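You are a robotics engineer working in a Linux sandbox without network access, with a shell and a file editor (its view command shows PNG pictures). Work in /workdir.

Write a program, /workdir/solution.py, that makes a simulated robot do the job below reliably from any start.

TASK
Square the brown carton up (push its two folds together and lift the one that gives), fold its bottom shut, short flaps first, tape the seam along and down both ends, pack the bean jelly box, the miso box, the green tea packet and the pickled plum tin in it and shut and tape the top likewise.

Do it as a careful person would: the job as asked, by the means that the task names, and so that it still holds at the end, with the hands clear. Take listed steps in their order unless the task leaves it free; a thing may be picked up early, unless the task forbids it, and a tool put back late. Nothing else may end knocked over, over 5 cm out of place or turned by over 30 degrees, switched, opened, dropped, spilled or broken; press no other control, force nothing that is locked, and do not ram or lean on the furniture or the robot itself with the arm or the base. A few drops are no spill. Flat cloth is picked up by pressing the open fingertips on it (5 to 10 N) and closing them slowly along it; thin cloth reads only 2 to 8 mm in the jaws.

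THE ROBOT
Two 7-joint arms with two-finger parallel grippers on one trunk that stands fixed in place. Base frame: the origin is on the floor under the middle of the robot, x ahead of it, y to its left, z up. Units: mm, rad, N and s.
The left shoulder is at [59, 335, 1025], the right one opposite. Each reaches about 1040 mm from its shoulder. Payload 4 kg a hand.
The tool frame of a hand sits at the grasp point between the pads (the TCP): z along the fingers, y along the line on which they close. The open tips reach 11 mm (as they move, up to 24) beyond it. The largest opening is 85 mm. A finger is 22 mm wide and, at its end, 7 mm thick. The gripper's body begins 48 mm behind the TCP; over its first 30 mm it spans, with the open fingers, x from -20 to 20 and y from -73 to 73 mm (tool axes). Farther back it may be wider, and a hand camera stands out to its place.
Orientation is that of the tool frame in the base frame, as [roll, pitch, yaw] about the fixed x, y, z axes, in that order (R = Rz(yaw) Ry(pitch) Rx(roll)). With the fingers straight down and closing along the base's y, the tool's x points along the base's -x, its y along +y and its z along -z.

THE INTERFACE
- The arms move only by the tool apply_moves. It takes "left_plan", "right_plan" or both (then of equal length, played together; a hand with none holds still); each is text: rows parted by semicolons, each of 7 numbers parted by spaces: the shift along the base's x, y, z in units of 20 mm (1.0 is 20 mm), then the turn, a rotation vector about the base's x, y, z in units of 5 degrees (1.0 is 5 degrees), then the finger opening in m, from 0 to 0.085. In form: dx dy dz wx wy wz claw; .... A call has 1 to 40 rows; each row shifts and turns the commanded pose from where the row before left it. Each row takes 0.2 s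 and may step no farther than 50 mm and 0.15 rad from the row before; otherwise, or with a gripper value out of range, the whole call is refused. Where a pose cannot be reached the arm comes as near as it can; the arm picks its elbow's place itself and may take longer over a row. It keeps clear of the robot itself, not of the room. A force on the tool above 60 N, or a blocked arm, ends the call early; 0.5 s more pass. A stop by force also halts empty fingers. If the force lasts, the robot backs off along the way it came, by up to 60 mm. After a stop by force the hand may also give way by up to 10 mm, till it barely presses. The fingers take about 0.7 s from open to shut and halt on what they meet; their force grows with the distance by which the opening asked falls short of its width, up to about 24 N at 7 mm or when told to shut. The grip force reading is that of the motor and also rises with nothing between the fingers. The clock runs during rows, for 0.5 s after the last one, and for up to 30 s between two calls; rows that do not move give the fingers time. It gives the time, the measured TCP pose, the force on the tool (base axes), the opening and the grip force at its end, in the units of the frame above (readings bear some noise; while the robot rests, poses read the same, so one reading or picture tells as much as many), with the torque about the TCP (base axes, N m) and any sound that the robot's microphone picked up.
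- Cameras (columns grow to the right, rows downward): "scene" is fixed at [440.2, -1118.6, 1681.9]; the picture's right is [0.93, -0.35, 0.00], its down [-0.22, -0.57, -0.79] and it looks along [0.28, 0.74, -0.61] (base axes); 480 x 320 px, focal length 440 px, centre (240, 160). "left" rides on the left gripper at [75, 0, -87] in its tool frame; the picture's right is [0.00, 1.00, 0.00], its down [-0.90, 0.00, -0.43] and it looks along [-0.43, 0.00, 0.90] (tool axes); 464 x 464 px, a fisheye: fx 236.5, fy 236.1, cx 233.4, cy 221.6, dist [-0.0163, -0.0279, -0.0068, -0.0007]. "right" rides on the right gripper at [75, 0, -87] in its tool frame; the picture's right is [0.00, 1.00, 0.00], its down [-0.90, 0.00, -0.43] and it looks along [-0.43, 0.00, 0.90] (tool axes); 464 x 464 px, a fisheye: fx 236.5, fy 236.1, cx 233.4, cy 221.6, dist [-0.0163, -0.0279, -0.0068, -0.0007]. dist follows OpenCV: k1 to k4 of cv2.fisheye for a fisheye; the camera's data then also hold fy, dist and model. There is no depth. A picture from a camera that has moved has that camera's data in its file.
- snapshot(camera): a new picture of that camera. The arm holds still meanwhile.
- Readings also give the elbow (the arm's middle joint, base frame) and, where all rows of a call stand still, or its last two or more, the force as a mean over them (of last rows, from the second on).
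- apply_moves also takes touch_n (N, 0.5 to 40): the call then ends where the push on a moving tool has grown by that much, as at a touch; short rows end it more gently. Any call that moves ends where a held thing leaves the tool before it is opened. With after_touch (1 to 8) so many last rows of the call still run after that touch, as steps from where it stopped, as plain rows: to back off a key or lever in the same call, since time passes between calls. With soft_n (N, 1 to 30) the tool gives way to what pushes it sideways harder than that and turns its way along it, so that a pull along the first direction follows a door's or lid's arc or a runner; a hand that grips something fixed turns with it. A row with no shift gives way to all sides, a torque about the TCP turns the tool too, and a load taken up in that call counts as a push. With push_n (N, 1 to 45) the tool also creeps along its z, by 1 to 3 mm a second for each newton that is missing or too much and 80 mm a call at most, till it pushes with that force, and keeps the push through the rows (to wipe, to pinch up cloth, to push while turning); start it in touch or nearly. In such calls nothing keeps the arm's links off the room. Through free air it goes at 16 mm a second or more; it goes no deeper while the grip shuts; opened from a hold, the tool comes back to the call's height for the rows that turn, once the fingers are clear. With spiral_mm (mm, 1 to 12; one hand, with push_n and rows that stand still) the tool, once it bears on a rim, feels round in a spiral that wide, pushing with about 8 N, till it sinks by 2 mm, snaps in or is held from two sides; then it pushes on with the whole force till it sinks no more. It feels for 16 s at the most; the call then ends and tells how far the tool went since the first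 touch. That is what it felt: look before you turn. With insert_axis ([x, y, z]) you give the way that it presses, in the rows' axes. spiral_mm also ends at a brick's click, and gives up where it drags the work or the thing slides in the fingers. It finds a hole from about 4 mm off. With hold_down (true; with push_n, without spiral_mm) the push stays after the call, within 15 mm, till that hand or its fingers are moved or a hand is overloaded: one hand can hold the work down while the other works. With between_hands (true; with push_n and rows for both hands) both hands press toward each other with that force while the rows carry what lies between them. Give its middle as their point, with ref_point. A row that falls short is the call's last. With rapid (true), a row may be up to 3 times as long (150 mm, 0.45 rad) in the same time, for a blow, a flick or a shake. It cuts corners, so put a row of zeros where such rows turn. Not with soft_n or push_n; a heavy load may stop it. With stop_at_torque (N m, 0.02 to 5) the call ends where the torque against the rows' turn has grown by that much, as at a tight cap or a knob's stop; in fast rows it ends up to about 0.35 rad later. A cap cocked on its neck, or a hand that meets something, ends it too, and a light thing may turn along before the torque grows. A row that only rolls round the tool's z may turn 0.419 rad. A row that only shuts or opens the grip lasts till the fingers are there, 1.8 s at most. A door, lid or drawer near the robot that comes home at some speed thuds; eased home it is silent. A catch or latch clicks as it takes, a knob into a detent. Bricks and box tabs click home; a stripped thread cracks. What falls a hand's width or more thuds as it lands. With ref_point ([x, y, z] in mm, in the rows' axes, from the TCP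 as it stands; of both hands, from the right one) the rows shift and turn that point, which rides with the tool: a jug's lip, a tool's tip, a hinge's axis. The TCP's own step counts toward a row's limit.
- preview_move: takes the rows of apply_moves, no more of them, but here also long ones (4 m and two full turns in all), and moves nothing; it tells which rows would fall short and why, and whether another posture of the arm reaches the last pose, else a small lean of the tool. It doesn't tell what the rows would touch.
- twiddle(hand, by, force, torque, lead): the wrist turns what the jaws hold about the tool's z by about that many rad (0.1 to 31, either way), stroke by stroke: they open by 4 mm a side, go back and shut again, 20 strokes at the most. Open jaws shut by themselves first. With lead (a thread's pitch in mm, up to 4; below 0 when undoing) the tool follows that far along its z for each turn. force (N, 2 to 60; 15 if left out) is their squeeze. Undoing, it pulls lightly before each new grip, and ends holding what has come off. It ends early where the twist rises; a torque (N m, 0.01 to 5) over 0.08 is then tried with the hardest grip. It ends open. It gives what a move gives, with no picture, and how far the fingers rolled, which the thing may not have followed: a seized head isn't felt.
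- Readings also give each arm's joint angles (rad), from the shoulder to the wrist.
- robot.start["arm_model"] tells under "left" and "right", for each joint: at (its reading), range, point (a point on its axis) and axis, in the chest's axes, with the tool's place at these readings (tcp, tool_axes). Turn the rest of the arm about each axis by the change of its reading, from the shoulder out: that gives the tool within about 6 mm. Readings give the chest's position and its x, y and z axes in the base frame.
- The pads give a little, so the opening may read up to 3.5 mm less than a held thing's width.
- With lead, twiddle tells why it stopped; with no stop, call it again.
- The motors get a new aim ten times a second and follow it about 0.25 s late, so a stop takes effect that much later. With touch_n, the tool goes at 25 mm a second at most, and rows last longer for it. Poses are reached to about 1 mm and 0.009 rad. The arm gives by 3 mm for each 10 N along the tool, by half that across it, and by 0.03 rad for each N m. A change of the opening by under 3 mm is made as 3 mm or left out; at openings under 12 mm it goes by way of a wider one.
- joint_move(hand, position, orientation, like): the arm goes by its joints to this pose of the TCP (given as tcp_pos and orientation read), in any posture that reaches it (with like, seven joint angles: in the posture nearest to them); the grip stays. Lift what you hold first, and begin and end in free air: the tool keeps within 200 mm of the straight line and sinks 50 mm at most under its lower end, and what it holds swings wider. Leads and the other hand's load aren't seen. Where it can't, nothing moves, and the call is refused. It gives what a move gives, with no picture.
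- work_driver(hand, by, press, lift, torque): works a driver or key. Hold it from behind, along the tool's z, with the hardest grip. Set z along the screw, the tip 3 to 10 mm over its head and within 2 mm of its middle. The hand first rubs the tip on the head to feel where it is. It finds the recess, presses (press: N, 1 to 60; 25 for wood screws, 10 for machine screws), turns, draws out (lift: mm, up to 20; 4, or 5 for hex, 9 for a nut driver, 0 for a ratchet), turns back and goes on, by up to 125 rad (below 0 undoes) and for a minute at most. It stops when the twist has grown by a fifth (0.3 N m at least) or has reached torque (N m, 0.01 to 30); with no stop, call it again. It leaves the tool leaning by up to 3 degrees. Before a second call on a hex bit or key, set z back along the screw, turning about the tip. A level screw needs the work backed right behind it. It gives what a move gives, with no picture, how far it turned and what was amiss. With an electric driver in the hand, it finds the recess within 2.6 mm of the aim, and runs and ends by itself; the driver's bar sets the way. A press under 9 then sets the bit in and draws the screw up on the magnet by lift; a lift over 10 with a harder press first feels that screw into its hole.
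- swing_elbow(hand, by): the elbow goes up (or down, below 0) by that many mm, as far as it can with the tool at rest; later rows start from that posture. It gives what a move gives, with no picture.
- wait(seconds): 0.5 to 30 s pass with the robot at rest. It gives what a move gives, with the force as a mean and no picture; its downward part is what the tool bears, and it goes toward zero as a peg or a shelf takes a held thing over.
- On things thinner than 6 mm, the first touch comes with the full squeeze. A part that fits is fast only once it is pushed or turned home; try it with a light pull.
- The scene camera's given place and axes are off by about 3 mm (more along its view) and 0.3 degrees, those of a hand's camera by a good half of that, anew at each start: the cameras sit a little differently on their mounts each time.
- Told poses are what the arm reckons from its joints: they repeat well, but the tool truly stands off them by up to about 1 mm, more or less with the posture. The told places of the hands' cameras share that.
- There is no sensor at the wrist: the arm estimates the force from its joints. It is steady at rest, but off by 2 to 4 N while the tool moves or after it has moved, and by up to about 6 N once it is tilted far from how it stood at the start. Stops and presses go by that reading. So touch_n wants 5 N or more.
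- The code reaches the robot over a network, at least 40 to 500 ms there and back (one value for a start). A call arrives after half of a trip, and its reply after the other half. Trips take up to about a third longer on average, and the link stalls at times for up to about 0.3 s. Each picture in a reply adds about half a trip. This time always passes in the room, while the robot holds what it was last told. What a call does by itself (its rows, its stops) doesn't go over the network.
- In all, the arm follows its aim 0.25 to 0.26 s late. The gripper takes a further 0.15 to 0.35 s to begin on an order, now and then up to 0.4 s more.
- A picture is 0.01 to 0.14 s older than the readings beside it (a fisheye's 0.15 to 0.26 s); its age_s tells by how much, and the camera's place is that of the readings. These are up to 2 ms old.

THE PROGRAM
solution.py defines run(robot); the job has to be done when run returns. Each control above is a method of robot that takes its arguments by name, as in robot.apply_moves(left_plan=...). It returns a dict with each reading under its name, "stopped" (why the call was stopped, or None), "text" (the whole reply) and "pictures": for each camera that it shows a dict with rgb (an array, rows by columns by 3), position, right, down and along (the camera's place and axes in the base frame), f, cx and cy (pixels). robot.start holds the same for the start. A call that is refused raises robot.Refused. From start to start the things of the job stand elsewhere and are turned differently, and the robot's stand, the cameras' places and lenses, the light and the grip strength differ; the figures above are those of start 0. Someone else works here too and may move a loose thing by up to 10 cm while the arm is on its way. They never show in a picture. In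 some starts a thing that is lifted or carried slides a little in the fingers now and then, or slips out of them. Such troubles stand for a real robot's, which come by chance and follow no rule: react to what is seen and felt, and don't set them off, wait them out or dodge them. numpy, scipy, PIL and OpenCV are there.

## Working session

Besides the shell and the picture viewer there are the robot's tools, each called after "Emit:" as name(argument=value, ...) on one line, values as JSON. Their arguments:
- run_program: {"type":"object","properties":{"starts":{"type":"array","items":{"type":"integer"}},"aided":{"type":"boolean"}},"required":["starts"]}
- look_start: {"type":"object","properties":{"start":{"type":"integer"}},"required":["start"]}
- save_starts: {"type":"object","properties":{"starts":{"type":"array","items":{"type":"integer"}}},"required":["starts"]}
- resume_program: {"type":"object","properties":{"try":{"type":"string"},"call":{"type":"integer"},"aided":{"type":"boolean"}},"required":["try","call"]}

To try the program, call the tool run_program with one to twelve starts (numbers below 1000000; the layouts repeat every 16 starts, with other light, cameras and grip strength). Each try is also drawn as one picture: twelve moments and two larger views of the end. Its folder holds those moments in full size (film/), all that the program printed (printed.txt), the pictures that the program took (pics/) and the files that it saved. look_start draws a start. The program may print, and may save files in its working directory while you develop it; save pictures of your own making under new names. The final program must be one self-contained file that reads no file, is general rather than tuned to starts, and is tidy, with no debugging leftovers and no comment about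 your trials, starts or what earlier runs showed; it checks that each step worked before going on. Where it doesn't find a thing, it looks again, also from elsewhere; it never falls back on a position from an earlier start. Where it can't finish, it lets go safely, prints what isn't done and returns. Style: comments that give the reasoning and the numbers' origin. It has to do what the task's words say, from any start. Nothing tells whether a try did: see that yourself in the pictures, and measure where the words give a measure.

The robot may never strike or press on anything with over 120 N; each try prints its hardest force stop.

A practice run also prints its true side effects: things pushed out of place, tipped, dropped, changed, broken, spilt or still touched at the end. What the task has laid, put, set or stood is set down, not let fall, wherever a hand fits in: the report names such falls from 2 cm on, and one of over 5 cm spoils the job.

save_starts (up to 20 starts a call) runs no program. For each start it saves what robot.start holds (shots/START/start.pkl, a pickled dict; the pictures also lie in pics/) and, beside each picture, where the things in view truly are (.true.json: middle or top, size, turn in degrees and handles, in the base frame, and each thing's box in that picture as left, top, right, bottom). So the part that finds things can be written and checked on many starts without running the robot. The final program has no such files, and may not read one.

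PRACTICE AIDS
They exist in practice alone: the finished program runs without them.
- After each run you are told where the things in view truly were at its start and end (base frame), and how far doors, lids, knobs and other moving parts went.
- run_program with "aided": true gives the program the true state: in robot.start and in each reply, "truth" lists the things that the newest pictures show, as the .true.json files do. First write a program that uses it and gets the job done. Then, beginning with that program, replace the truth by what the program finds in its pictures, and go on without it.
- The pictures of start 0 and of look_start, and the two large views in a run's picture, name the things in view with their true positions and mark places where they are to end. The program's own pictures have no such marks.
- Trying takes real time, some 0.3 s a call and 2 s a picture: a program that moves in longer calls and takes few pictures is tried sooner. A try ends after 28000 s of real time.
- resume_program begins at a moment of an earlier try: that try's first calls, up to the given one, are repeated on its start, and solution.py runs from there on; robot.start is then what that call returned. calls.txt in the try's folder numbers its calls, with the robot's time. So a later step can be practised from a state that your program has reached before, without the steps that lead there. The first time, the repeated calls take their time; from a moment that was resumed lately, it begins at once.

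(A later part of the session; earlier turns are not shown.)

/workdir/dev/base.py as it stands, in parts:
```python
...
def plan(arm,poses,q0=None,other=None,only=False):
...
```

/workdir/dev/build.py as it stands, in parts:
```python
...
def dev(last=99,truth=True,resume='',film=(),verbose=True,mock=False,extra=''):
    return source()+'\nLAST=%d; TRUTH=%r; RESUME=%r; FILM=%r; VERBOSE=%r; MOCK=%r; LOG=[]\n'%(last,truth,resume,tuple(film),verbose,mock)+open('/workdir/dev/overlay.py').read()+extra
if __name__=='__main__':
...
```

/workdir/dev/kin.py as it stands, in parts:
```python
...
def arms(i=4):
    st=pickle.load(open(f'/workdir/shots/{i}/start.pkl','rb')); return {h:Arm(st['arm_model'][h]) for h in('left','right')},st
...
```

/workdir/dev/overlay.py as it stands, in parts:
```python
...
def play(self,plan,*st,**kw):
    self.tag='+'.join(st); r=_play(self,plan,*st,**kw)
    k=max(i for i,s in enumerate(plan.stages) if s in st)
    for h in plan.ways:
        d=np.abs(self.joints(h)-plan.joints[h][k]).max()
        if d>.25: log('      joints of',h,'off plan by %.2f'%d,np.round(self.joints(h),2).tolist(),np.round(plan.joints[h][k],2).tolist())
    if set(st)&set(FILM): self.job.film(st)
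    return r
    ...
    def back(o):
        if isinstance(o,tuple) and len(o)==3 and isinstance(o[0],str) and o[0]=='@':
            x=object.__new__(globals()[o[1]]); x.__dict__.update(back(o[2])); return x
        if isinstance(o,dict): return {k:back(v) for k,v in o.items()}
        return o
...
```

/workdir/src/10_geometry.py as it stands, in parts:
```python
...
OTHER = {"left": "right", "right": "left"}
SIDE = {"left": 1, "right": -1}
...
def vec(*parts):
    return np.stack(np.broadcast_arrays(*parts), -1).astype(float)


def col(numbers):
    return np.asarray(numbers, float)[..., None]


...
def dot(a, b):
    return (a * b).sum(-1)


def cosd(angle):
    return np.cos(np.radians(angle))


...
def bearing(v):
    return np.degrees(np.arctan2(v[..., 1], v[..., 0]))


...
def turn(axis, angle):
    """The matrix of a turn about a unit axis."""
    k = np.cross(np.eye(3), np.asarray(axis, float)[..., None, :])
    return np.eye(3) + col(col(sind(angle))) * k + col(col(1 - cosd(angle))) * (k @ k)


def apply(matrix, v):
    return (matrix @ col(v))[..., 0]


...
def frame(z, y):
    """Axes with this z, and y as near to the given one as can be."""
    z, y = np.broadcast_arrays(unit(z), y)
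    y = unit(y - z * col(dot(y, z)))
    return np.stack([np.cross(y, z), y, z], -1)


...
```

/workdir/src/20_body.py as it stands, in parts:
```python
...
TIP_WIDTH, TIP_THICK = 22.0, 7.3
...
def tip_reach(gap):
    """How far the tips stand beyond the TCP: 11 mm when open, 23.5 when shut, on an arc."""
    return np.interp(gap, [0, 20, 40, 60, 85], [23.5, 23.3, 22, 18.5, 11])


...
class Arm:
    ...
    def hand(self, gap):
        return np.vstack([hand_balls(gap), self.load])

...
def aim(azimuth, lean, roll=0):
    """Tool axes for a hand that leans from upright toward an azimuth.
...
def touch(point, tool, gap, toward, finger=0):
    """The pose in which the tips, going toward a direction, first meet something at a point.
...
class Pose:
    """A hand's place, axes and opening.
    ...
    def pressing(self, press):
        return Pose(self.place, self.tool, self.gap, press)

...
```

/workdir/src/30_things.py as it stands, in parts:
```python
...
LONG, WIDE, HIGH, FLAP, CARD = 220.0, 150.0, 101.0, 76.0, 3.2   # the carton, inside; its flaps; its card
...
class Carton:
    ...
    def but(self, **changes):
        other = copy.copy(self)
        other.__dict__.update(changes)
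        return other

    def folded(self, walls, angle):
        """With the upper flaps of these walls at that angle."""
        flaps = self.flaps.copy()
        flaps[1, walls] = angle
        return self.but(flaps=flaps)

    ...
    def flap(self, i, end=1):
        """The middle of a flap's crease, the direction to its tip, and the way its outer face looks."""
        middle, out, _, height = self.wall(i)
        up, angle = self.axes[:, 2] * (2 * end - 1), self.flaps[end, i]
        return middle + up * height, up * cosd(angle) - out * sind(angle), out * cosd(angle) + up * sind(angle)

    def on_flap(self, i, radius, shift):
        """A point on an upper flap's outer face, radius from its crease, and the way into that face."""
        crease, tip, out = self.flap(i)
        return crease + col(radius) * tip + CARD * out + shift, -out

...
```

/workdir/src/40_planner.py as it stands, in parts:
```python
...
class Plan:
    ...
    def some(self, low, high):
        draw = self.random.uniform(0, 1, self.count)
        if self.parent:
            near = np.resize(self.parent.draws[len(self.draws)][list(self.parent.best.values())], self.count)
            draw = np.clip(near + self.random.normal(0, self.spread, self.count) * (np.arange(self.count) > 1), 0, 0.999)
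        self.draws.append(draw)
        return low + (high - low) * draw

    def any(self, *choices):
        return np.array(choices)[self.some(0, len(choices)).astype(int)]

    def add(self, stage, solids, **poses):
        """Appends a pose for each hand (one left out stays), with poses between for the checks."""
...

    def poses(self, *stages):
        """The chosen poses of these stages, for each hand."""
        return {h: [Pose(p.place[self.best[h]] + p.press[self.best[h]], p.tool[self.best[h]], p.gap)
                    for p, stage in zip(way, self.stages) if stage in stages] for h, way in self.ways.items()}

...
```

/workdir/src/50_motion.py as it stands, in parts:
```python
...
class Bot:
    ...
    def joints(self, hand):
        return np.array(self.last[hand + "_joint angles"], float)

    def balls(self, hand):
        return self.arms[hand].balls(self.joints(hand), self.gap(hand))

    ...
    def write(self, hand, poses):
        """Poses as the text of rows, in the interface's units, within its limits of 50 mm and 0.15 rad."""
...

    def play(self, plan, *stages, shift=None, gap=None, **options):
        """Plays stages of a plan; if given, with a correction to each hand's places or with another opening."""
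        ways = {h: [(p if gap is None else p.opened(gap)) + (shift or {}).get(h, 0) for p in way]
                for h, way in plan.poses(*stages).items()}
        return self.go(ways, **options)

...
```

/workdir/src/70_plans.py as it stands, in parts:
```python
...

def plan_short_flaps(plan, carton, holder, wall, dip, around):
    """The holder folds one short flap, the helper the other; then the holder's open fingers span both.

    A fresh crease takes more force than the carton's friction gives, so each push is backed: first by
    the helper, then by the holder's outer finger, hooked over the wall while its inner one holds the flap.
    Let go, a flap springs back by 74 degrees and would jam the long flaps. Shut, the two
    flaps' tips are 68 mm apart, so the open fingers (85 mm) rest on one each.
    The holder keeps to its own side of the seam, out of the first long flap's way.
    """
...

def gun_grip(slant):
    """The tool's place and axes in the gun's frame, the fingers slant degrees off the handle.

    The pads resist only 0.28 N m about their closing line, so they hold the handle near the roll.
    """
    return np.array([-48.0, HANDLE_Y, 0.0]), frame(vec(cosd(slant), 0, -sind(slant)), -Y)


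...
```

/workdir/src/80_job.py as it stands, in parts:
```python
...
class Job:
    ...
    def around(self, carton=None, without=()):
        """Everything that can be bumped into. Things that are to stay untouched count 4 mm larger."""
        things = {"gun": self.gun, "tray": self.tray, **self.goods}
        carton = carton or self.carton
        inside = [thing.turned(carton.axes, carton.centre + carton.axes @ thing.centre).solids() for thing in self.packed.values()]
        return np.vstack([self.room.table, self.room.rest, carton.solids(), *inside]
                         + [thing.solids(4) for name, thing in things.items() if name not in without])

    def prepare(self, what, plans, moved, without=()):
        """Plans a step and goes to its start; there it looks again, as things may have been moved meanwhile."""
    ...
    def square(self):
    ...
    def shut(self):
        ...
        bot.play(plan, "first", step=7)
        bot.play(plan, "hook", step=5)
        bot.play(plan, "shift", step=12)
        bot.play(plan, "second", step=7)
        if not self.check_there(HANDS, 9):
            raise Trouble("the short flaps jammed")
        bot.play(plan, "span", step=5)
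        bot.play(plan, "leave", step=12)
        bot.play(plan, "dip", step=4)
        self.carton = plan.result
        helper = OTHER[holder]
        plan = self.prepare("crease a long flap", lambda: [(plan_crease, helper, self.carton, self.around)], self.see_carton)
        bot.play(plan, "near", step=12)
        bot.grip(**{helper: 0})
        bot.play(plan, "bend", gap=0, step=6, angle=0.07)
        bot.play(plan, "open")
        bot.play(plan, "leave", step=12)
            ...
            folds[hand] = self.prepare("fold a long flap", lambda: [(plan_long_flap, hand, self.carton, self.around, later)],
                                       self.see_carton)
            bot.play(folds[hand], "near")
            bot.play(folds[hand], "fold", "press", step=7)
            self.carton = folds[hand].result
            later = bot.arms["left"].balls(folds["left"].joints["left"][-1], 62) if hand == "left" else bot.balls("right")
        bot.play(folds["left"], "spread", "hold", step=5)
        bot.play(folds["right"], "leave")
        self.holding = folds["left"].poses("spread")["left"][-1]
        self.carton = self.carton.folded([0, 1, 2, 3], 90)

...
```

```bash
cd /workdir && cp src/70_plans.py tmp/70_pinch.py && cp src/80_job.py tmp/80_pinch.py && python3 - <<'EOF'
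p='src/70_plans.py'; s=open(p).read()
a=s.index('def plan_short_flaps'); b=s.index('def gun_grip')
new='''def spanning(carton, hand, off, lean, press):
    """Open fingers rest on one shut short flap each, off mm and leaning lean degrees to the hand's own side."""
    along, own = carton.axes[:, 0], carton.axes[:, 1] * SIDE[hand]
    tool = turn(np.cross(Z, own), lean) @ frame(-Z, -along * SIDE[hand])     # the camera on the upper side
    point = carton.on_flap(1, (LONG - 85) / 2 - TIP_THICK, own * col(off))[0]
    return touch(point - along * ((carton.wall(1)[0] - carton.centre) @ along - LONG / 2) - along * col(dot(point - carton.centre, along)),
                 tool, 85, -Z).pressing(-Z * press)


def backing(carton, hand, lean, press):
    """The same with the tips against the inside of the opposite long wall."""
    return spanning(carton, hand, TIP_WIDTH * cosd(lean) + 2 - WIDE / 2, lean, press)


def plan_short_flaps(plan, carton, holder, wall, dip, around):
    """The holder folds one short flap, the helper the other; then the holder's open fingers span both.

    A fresh crease takes more force than the carton's friction gives, so each push is backed: first by
    the helper, then by the holder's outer finger, hooked over the wall while its inner one holds the flap.
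    Let go, a flap springs back nearly half way and would jam the long flaps. Shut, the two
    flaps' tips are 68 mm apart, so the open fingers (85 mm) rest on one each.
    """
    helper, other_wall = OTHER[holder], (wall + 2) % 4
    across, out = carton.axes[:, 1], carton.axes[:, 0] * (2 - wall)
    mine, theirs = plan.some(-30, 30), plan.some(-45, 45)
    sideways, pitch, finger = plan.some(-15, 24), plan.some(-22, 15), SIDE[helper] * (2 - wall)
    upright = turn(np.cross(Z, across), sideways * SIDE[holder]) @ frame(-Z, out * finger)
    helper_tool = aim(bearing(-out) + plan.some(-65, 65), plan.some(25, 75), plan.some(-180, 180))
    radius, grasp, lean = plan.some(26, 55), 52.0, plan.some(30, 40)
    hook, slack = grasp + CARD + 3, 6.0     # the carton slides by the hook's 3 mm of play, and the arm gives as much
    plan.cost = {holder: np.maximum(-pitch, 0) / 200 + np.abs(sideways) / 300 + (40 - lean) / 40,
                 helper: (55 - radius) / 200}

    def state(first, second, moved=0.0):
        return carton.but(skew=90, centre=carton.centre + out * moved).folded(wall, first).folded(other_wall, second)

    def tilted(angle):
        return turn(np.cross(Z, out), angle) @ upright

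    def fold(angle):
        # With shut fingers: an open one curls in when its back is pushed.
        point, into = state(angle, 0).on_flap(wall, grasp + np.interp(angle, (65, 92), (0, TIP_THICK)), across * col(mine))
        return touch(point, tilted(np.interp(angle, (30, 92), (1, 0)) * (pitch + 8) - 8), 0, into).pressing(-Z * angle / 30)

    def hold(side, gap, tilt, angle=92, press=3):
        """The inner finger (side -1) stays where it has folded, or the outer one (+1) at its end of the span."""
        middle = grasp + TIP_THICK / 2 if side < 0 else LONG / 2 - slack - (85 + TIP_THICK) / 2
        point = state(angle, 0).on_flap(wall, middle, across * col(mine))[0]
        return touch(point, tilted(tilt), gap, -Z, side * finger).pressing(-Z * press)

    def push(carton, radius, shift):
        point, into = carton.on_flap(other_wall, radius, across * col(shift))
        return touch(point, helper_tool, 0, into).pressing(-Z * carton.flaps[1, other_wall] / 30)

    # A soft carton stands up to 8 degrees askew and would wedge the flap: backed off the line of the push,
    # toward its sharp corner, it is pressed square.
    brace = push(state(0, 0), 14, np.clip(mine - (2 - wall) * np.clip(7 * (carton.skew - 90), -45, 45), -62, 62))
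    plan.add("start", around(carton), **{holder: fold(0) + out * 20 + Z * 42, helper: brace - out * 40 + Z * 60})
    plan.add("near", around(carton), **{holder: fold(0) + out * 12, helper: brace - out * 22})
    for angle in (0, 12, 25, 38, 51, 64, 77, 92):
        plan.add("first", around(state(max(angle, 10), 0)), **{holder: fold(angle), helper: brace})
    hooked, hooking = around(state(104, 0)), hold(-1, hook, 0, 104)
    # The finger that travels is tilted clear of the card, which it would else drag along.
    for gap in (20, 40, hook):
        plan.add("hook", hooked, **{holder: hold(-1, gap, -8)})
    plan.add("hook", hooked, **{holder: hooking})
    plan.add("shift", hooked, **{helper: brace - out * 10})
    plan.add("shift", hooked, **{helper: push(state(104, 0), 56, theirs) - out * 10})
    for angle in (0, 12, 25, 38, 51, 64, 77, 88, 98):
        # Toward the end the helper slides to the flap's root, which leaves room for the holder's finger.
        now, at = state(104, angle, slack), radius + (56 - radius) * np.interp(angle, (25, 88), (1, 0))
        plan.add("second", around(now), **{helper: push(now, at, theirs), holder: (hooking + out * 3).pressing(-(out + Z) * 3)})
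    both = around(state(92, 98, slack))
    for side, gap, tilt in ((-1, hook, -8), (-1, 40, -8), (-1, 20, -8), (-1, 0, -8), (1, 0, 3), (1, 28, 5), (1, 56, 5), (1, 85, 5)):
        plan.add("span", both, **{holder: hold(side, gap, tilt)})
    held = state(96, 96, slack)
    plan.add("span", around(held), **{holder: hold(1, 85, 0, 96, 3)})
    last = push(state(92, 92, slack), radius, theirs).pressing(0 * Z)
    plan.add("leave", around(held), **{helper: last - out * 8 + Z * 6})
    plan.add("leave", around(held), **{helper: last.back(30) - out * 45 + Z * 15})
    plan.add("leave", around(held), **{helper: last.back(60) - out * 60 + Z * 50})
    plan.add("cross", around(held), **{holder: backing(held, holder, lean, 2)})
    # Bent farther than before, the flaps push back with 9 N, which steadies the carton while a long flap is folded.
    plan.result = state(dip, dip, slack)
    plan.add("cross", around(plan.result), **{holder: backing(plan.result, holder, lean, 6)})


SET = 0.55      # let go, a crease keeps this share of the farthest angle that it was folded to
HOLD = 15.0     # aimed this far below the top, a hand presses with about 20 N; the four flaps push back with 14


def plan_long_flap(plan, hand, carton, around, lean=None, later=None):
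    """A hand folds the long flap on its side and presses it down.

    For the first long flap, the other hand spans the short ones, with that lean, and backs the wall
    from inside: a fresh long flap (0.62 N m) would shove the carton away. From 40 degrees on, the
    push goes down into the table more than sideways, and the other hand makes way.
    The left hand will then spread its fingers aslant over the seam to hold both flaps, near the
    end where the tape arrives last: so it keeps their line level and 35 degrees or more off the seam.
    later is the other arm's balls by then, if it has no part in this plan.
    """
    wall, other = 1 + SIDE[hand], OTHER[hand]
    along, across, _ = carton.axes.T
    out = across * SIDE[hand]
    if hand == "left":
        off, finger = plan.some(35, 62), plan.any(-1, 1)
        tool, shift = aim(bearing(out) + off, plan.some(28, 70), 90 - 90 * finger), plan.some(-32, -10)
    else:
        off = plan.some(-62, 62)
        tool, shift = aim(bearing(out) + off, plan.some(25, 70), plan.some(-180, 180)), plan.some(-25, 60)
    plan.cost = {hand: np.abs(off) / 400}

    def push(angle):
        # Near the edge the push is lightest, and sliding down from there it presses the carton on the table.
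        point, into = carton.folded(wall, angle).on_flap(wall, np.interp(angle, (30, 70), (69, 54)), along * col(shift))
        return touch(point, tool, 0, into)

    first, holder = 0, {other: backing(carton, other, lean, 6)} if lean else {}
    plan.add("start", around(carton), **{hand: push(0) + out * 45 + Z * 35}, **holder)
    plan.add("near", around(carton), **{hand: push(0) + out * 15})
    if lean:
        plan.busy, first = (other,), lean * SET
        for angle in (0, lean / 3, lean * 2 / 3, lean):
            plan.add("bend", around(carton.folded(wall, min(angle, lean - 10))), **{hand: push(angle).pressing(-out * angle / 5)})
        plan.add("bend", around(carton.folded(wall, first)), **{hand: push(first)})
        aside, upright = plan.some(16, 26), plan.some(0, 20)
        plan.add("make way", around(carton.folded(wall, first)), **{other: backing(carton, other, lean, -3)})
        plan.add("make way", around(carton.folded(wall, first)), **{other: spanning(carton, other, aside + 11, upright, -3)})
        plan.add("make way", around(carton.folded(wall, first)), **{other: spanning(carton, other, aside + 11, upright, 7)})
    for angle in np.linspace(first, 90, 7):
        plan.result = carton.folded(wall, angle)
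        plan.add("fold", around(plan.result), **{hand: push(angle).pressing(-Z * np.interp(angle, (45, 90), (0, 4)))})
    plan.add("press", around(plan.result), **{hand: push(90).pressing(-Z * HOLD)})
    if lean:
        gone = spanning(carton, other, aside + 11, upright, 0)
        plan.add("withdraw", around(plan.result), **{other: gone.back(110)})
        plan.add("withdraw", around(plan.result), **{other: gone.back(110) - out * 70})
    shut, plan.other[len(plan.stages)] = around(carton.folded([0, 2], 90)), later
    if hand == "left":
        # The finger that is farther from the seam stays where it is, the other one goes over.
        point = push(90).place + apply(tool, vec(0, -finger * TIP_THICK / 2, tip_reach(0)))
        spread = lambda gap: Pose(point - apply(tool, vec(0, -finger * (gap + TIP_THICK) / 2, tip_reach(gap))), tool, gap)
        for gap in (0, 15, 30, 45, 62):
            plan.add("spread", shut, left=spread(gap))
        plan.add("hold", shut, left=spread(62).pressing(-Z * HOLD))
    else:
        plan.add("wait", shut, right=push(90))
        plan.add("leave", shut, right=push(90) + Z * 20)
        plan.add("leave", shut, right=push(90).back(110) + Z * 70)


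'''
s=s[:a]+new+s[b:]
s=s.replace('''touch(point - along * ((carton.wall(1)[0] - carton.centre) @ along - LONG / 2) - along * col(dot(point - carton.centre, along)),
                 tool, 85, -Z).pressing(-Z * press)''','''touch(point - along * col(dot(point - carton.centre, along)), tool, 85, -Z).pressing(-Z * press)''')
open(p,'w').write(s)
p='src/40_planner.py'; s=open(p).read()
s=s.replace('''    def poses(self, *stages):
        """The chosen poses of these stages, for each hand."""
''','''    def poses(self, *stages):
        """The chosen poses of these stages, for each hand."""
''')
open(p,'w').write(s)
p='src/80_job.py'; s=open(p).read()
a=s.index('        bot.play(plan, "dip", step=4)'); b=s.index('        self.holding = folds')
s=s[:a]+'''        bot.play(plan, "cross", step=6, angle=0.06)
        self.carton = plan.result
        helper, lean = OTHER[holder], np.degrees(np.arccos(-bot.told[holder].tool[2, 2]))
        first = self.prepare("fold a long flap", lambda: [(plan_long_flap, helper, self.carton, self.around, lean)], self.see_carton)
        bot.play(first, "near", step=10)
        bot.play(first, "bend", step=7)
        bot.play(first, "make way", step=6, angle=0.06)
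        bot.play(first, "fold", "press", step=7)
        bot.play(first, "withdraw")
        self.carton = first.result
        later = bot.arms["left"].balls(first.joints["left"][-1], 62) if helper == "left" else bot.balls("right")
        second = self.prepare("fold a long flap", lambda: [(plan_long_flap, holder, self.carton, self.around, None, later)], self.see_carton)
        bot.play(second, "near")
        bot.play(second, "fold", "press", step=7)
        folds = {helper: first, holder: second}
        bot.play(folds["left"], "spread", "hold", only="left", step=5)
        bot.play(folds["right"], "leave", only="right")
'''+s[b:]
open(p,'w').write(s)
p='src/50_motion.py'; s=open(p).read()
s=s.replace('''shift=None, gap=None, **options):
        """Plays stages of a plan; if given, with a correction to each hand's places or with another opening."""''','''shift=None, gap=None, only=None, **options):
        """Plays stages of a plan; if given, with a correction to each hand's places, another opening, or one hand only."""''').replace("for h, way in plan.poses(*stages).items()}\n        return self.go","for h, way in plan.poses(*stages).items() if only in (None, h)}\n        return self.go")
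open(p,'w').write(s)
p='dev/overlay.py'; s=open(p).read()
s=s.replace("    for h in plan.ways:\n        d=np.abs","    for h in [kw['only']] if kw.get('only') else plan.ways:\n        d=np.abs")
open(p,'w').write(s)
EOF
python3 dev/mock.py 1,3,10,11 6 | cut -c1-260; sed -n '/== 6/,$p' tmp/mock1.txt | cut -c1-220
```

```text
 1 spot [621. -85. 740.] -39.0  | FAILED 6 shut the bottom Trouble('no way to fold a long flap (no room for the left hand)')  (24s)
      PLAN FAIL fold a long flap ['room:left>room:left']
           why: left reach 2500 bend6 0 b[-7 -3 19] s18 ; right reach 2500 make way10 1287 b[-42  15 -93] s12 make way11 2 b[-42  15 -93] s12
 3 spot [ 373.8 -565.9  740. ] -33.0  | FAILED 6 shut the bottom Trouble('no way to fold a long flap (no room for the left hand)')  (133s)
      PLAN FAIL fold a long flap ['room:left>room:left']
           why: left reach 1521 bend6 0 b[-7 -3 19] s18 ; right reach 2500 make way10 990 b[-42  15 -93] s12 make way11 2 b[-42  15 -93] s12
10 spot [592.8 208.  740. ] -42.0 2:square=0.45 3:square=0.45 4:turn=0.56 | FAILED 6 shut the bottom Trouble('no way to fold a long flap (too little room)')  (95s)
      PLAN FAIL fold a long flap ['0.07>0.08>0.08>0.08']
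           why: 0.08 l make way11 [-42  15 -93] s18 ; 0.21 apart bend6 [  7 -64 -63]-[-7 -3 19] ; 0.31 r bend6 [ 7 -3  8] s12
11 spot [637.7 235.5 740. ] -42.0 2:square=0.42 3:square=0.42 6:fold=0.50 | FAILED 6 shut the bottom Trouble('no way to fold a long flap (too little room)')  (123s)
      PLAN FAIL fold a long flap ['0.05>0.07>0.07>0.07']
           why: 0.07 l make way11 [-42  15 -93] s18 ; 0.32 r bend6 [-7 -3  8] s12 ; 0.36 r ease leave34[ 0.2  0.5 -0.4  1.8 -2.   0.1 -2.8]
== 6 shut the bottom  call 41  t=136
 plan fold the short flaps =1.00 1.00 3s ['r az-128 ln23', 'l az119 ln61']
 PLAN FAIL fold a long flap ['room:left>room:left']
      why: left reach 2500 bend6 0 b[-7 -3 19] s18 ; right reach 2500 make way10 1287 b[-42  15 -93] s12 make way11 2 b[-42  15 -93] s12
FAILED 6 shut the bottom Trouble('no way to fold a long flap (no room for the left hand)') 
```

```bash
cd /workdir && wc -l src/*.py dev/*.py && ls
```

```text
   133 src/10_geometry.py
   178 src/20_body.py
   150 src/30_things.py
   205 src/40_planner.py
   131 src/50_motion.py
    65 src/60_vision.py
   428 src/70_plans.py
   296 src/80_job.py
   285 dev/base.py
    28 dev/base0.py
    11 dev/build.py
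    42 dev/geo.py
    25 dev/kin.py
    49 dev/mock.py
    19 dev/mont.py
   212 dev/overlay.py
    16 dev/plan_view.py
    26 dev/room.py
    12 dev/shots.py
    14 dev/tips.py
  2325 total
__pycache__
dev
pics
runs
shots
solution.py
src
start0
tmp
```

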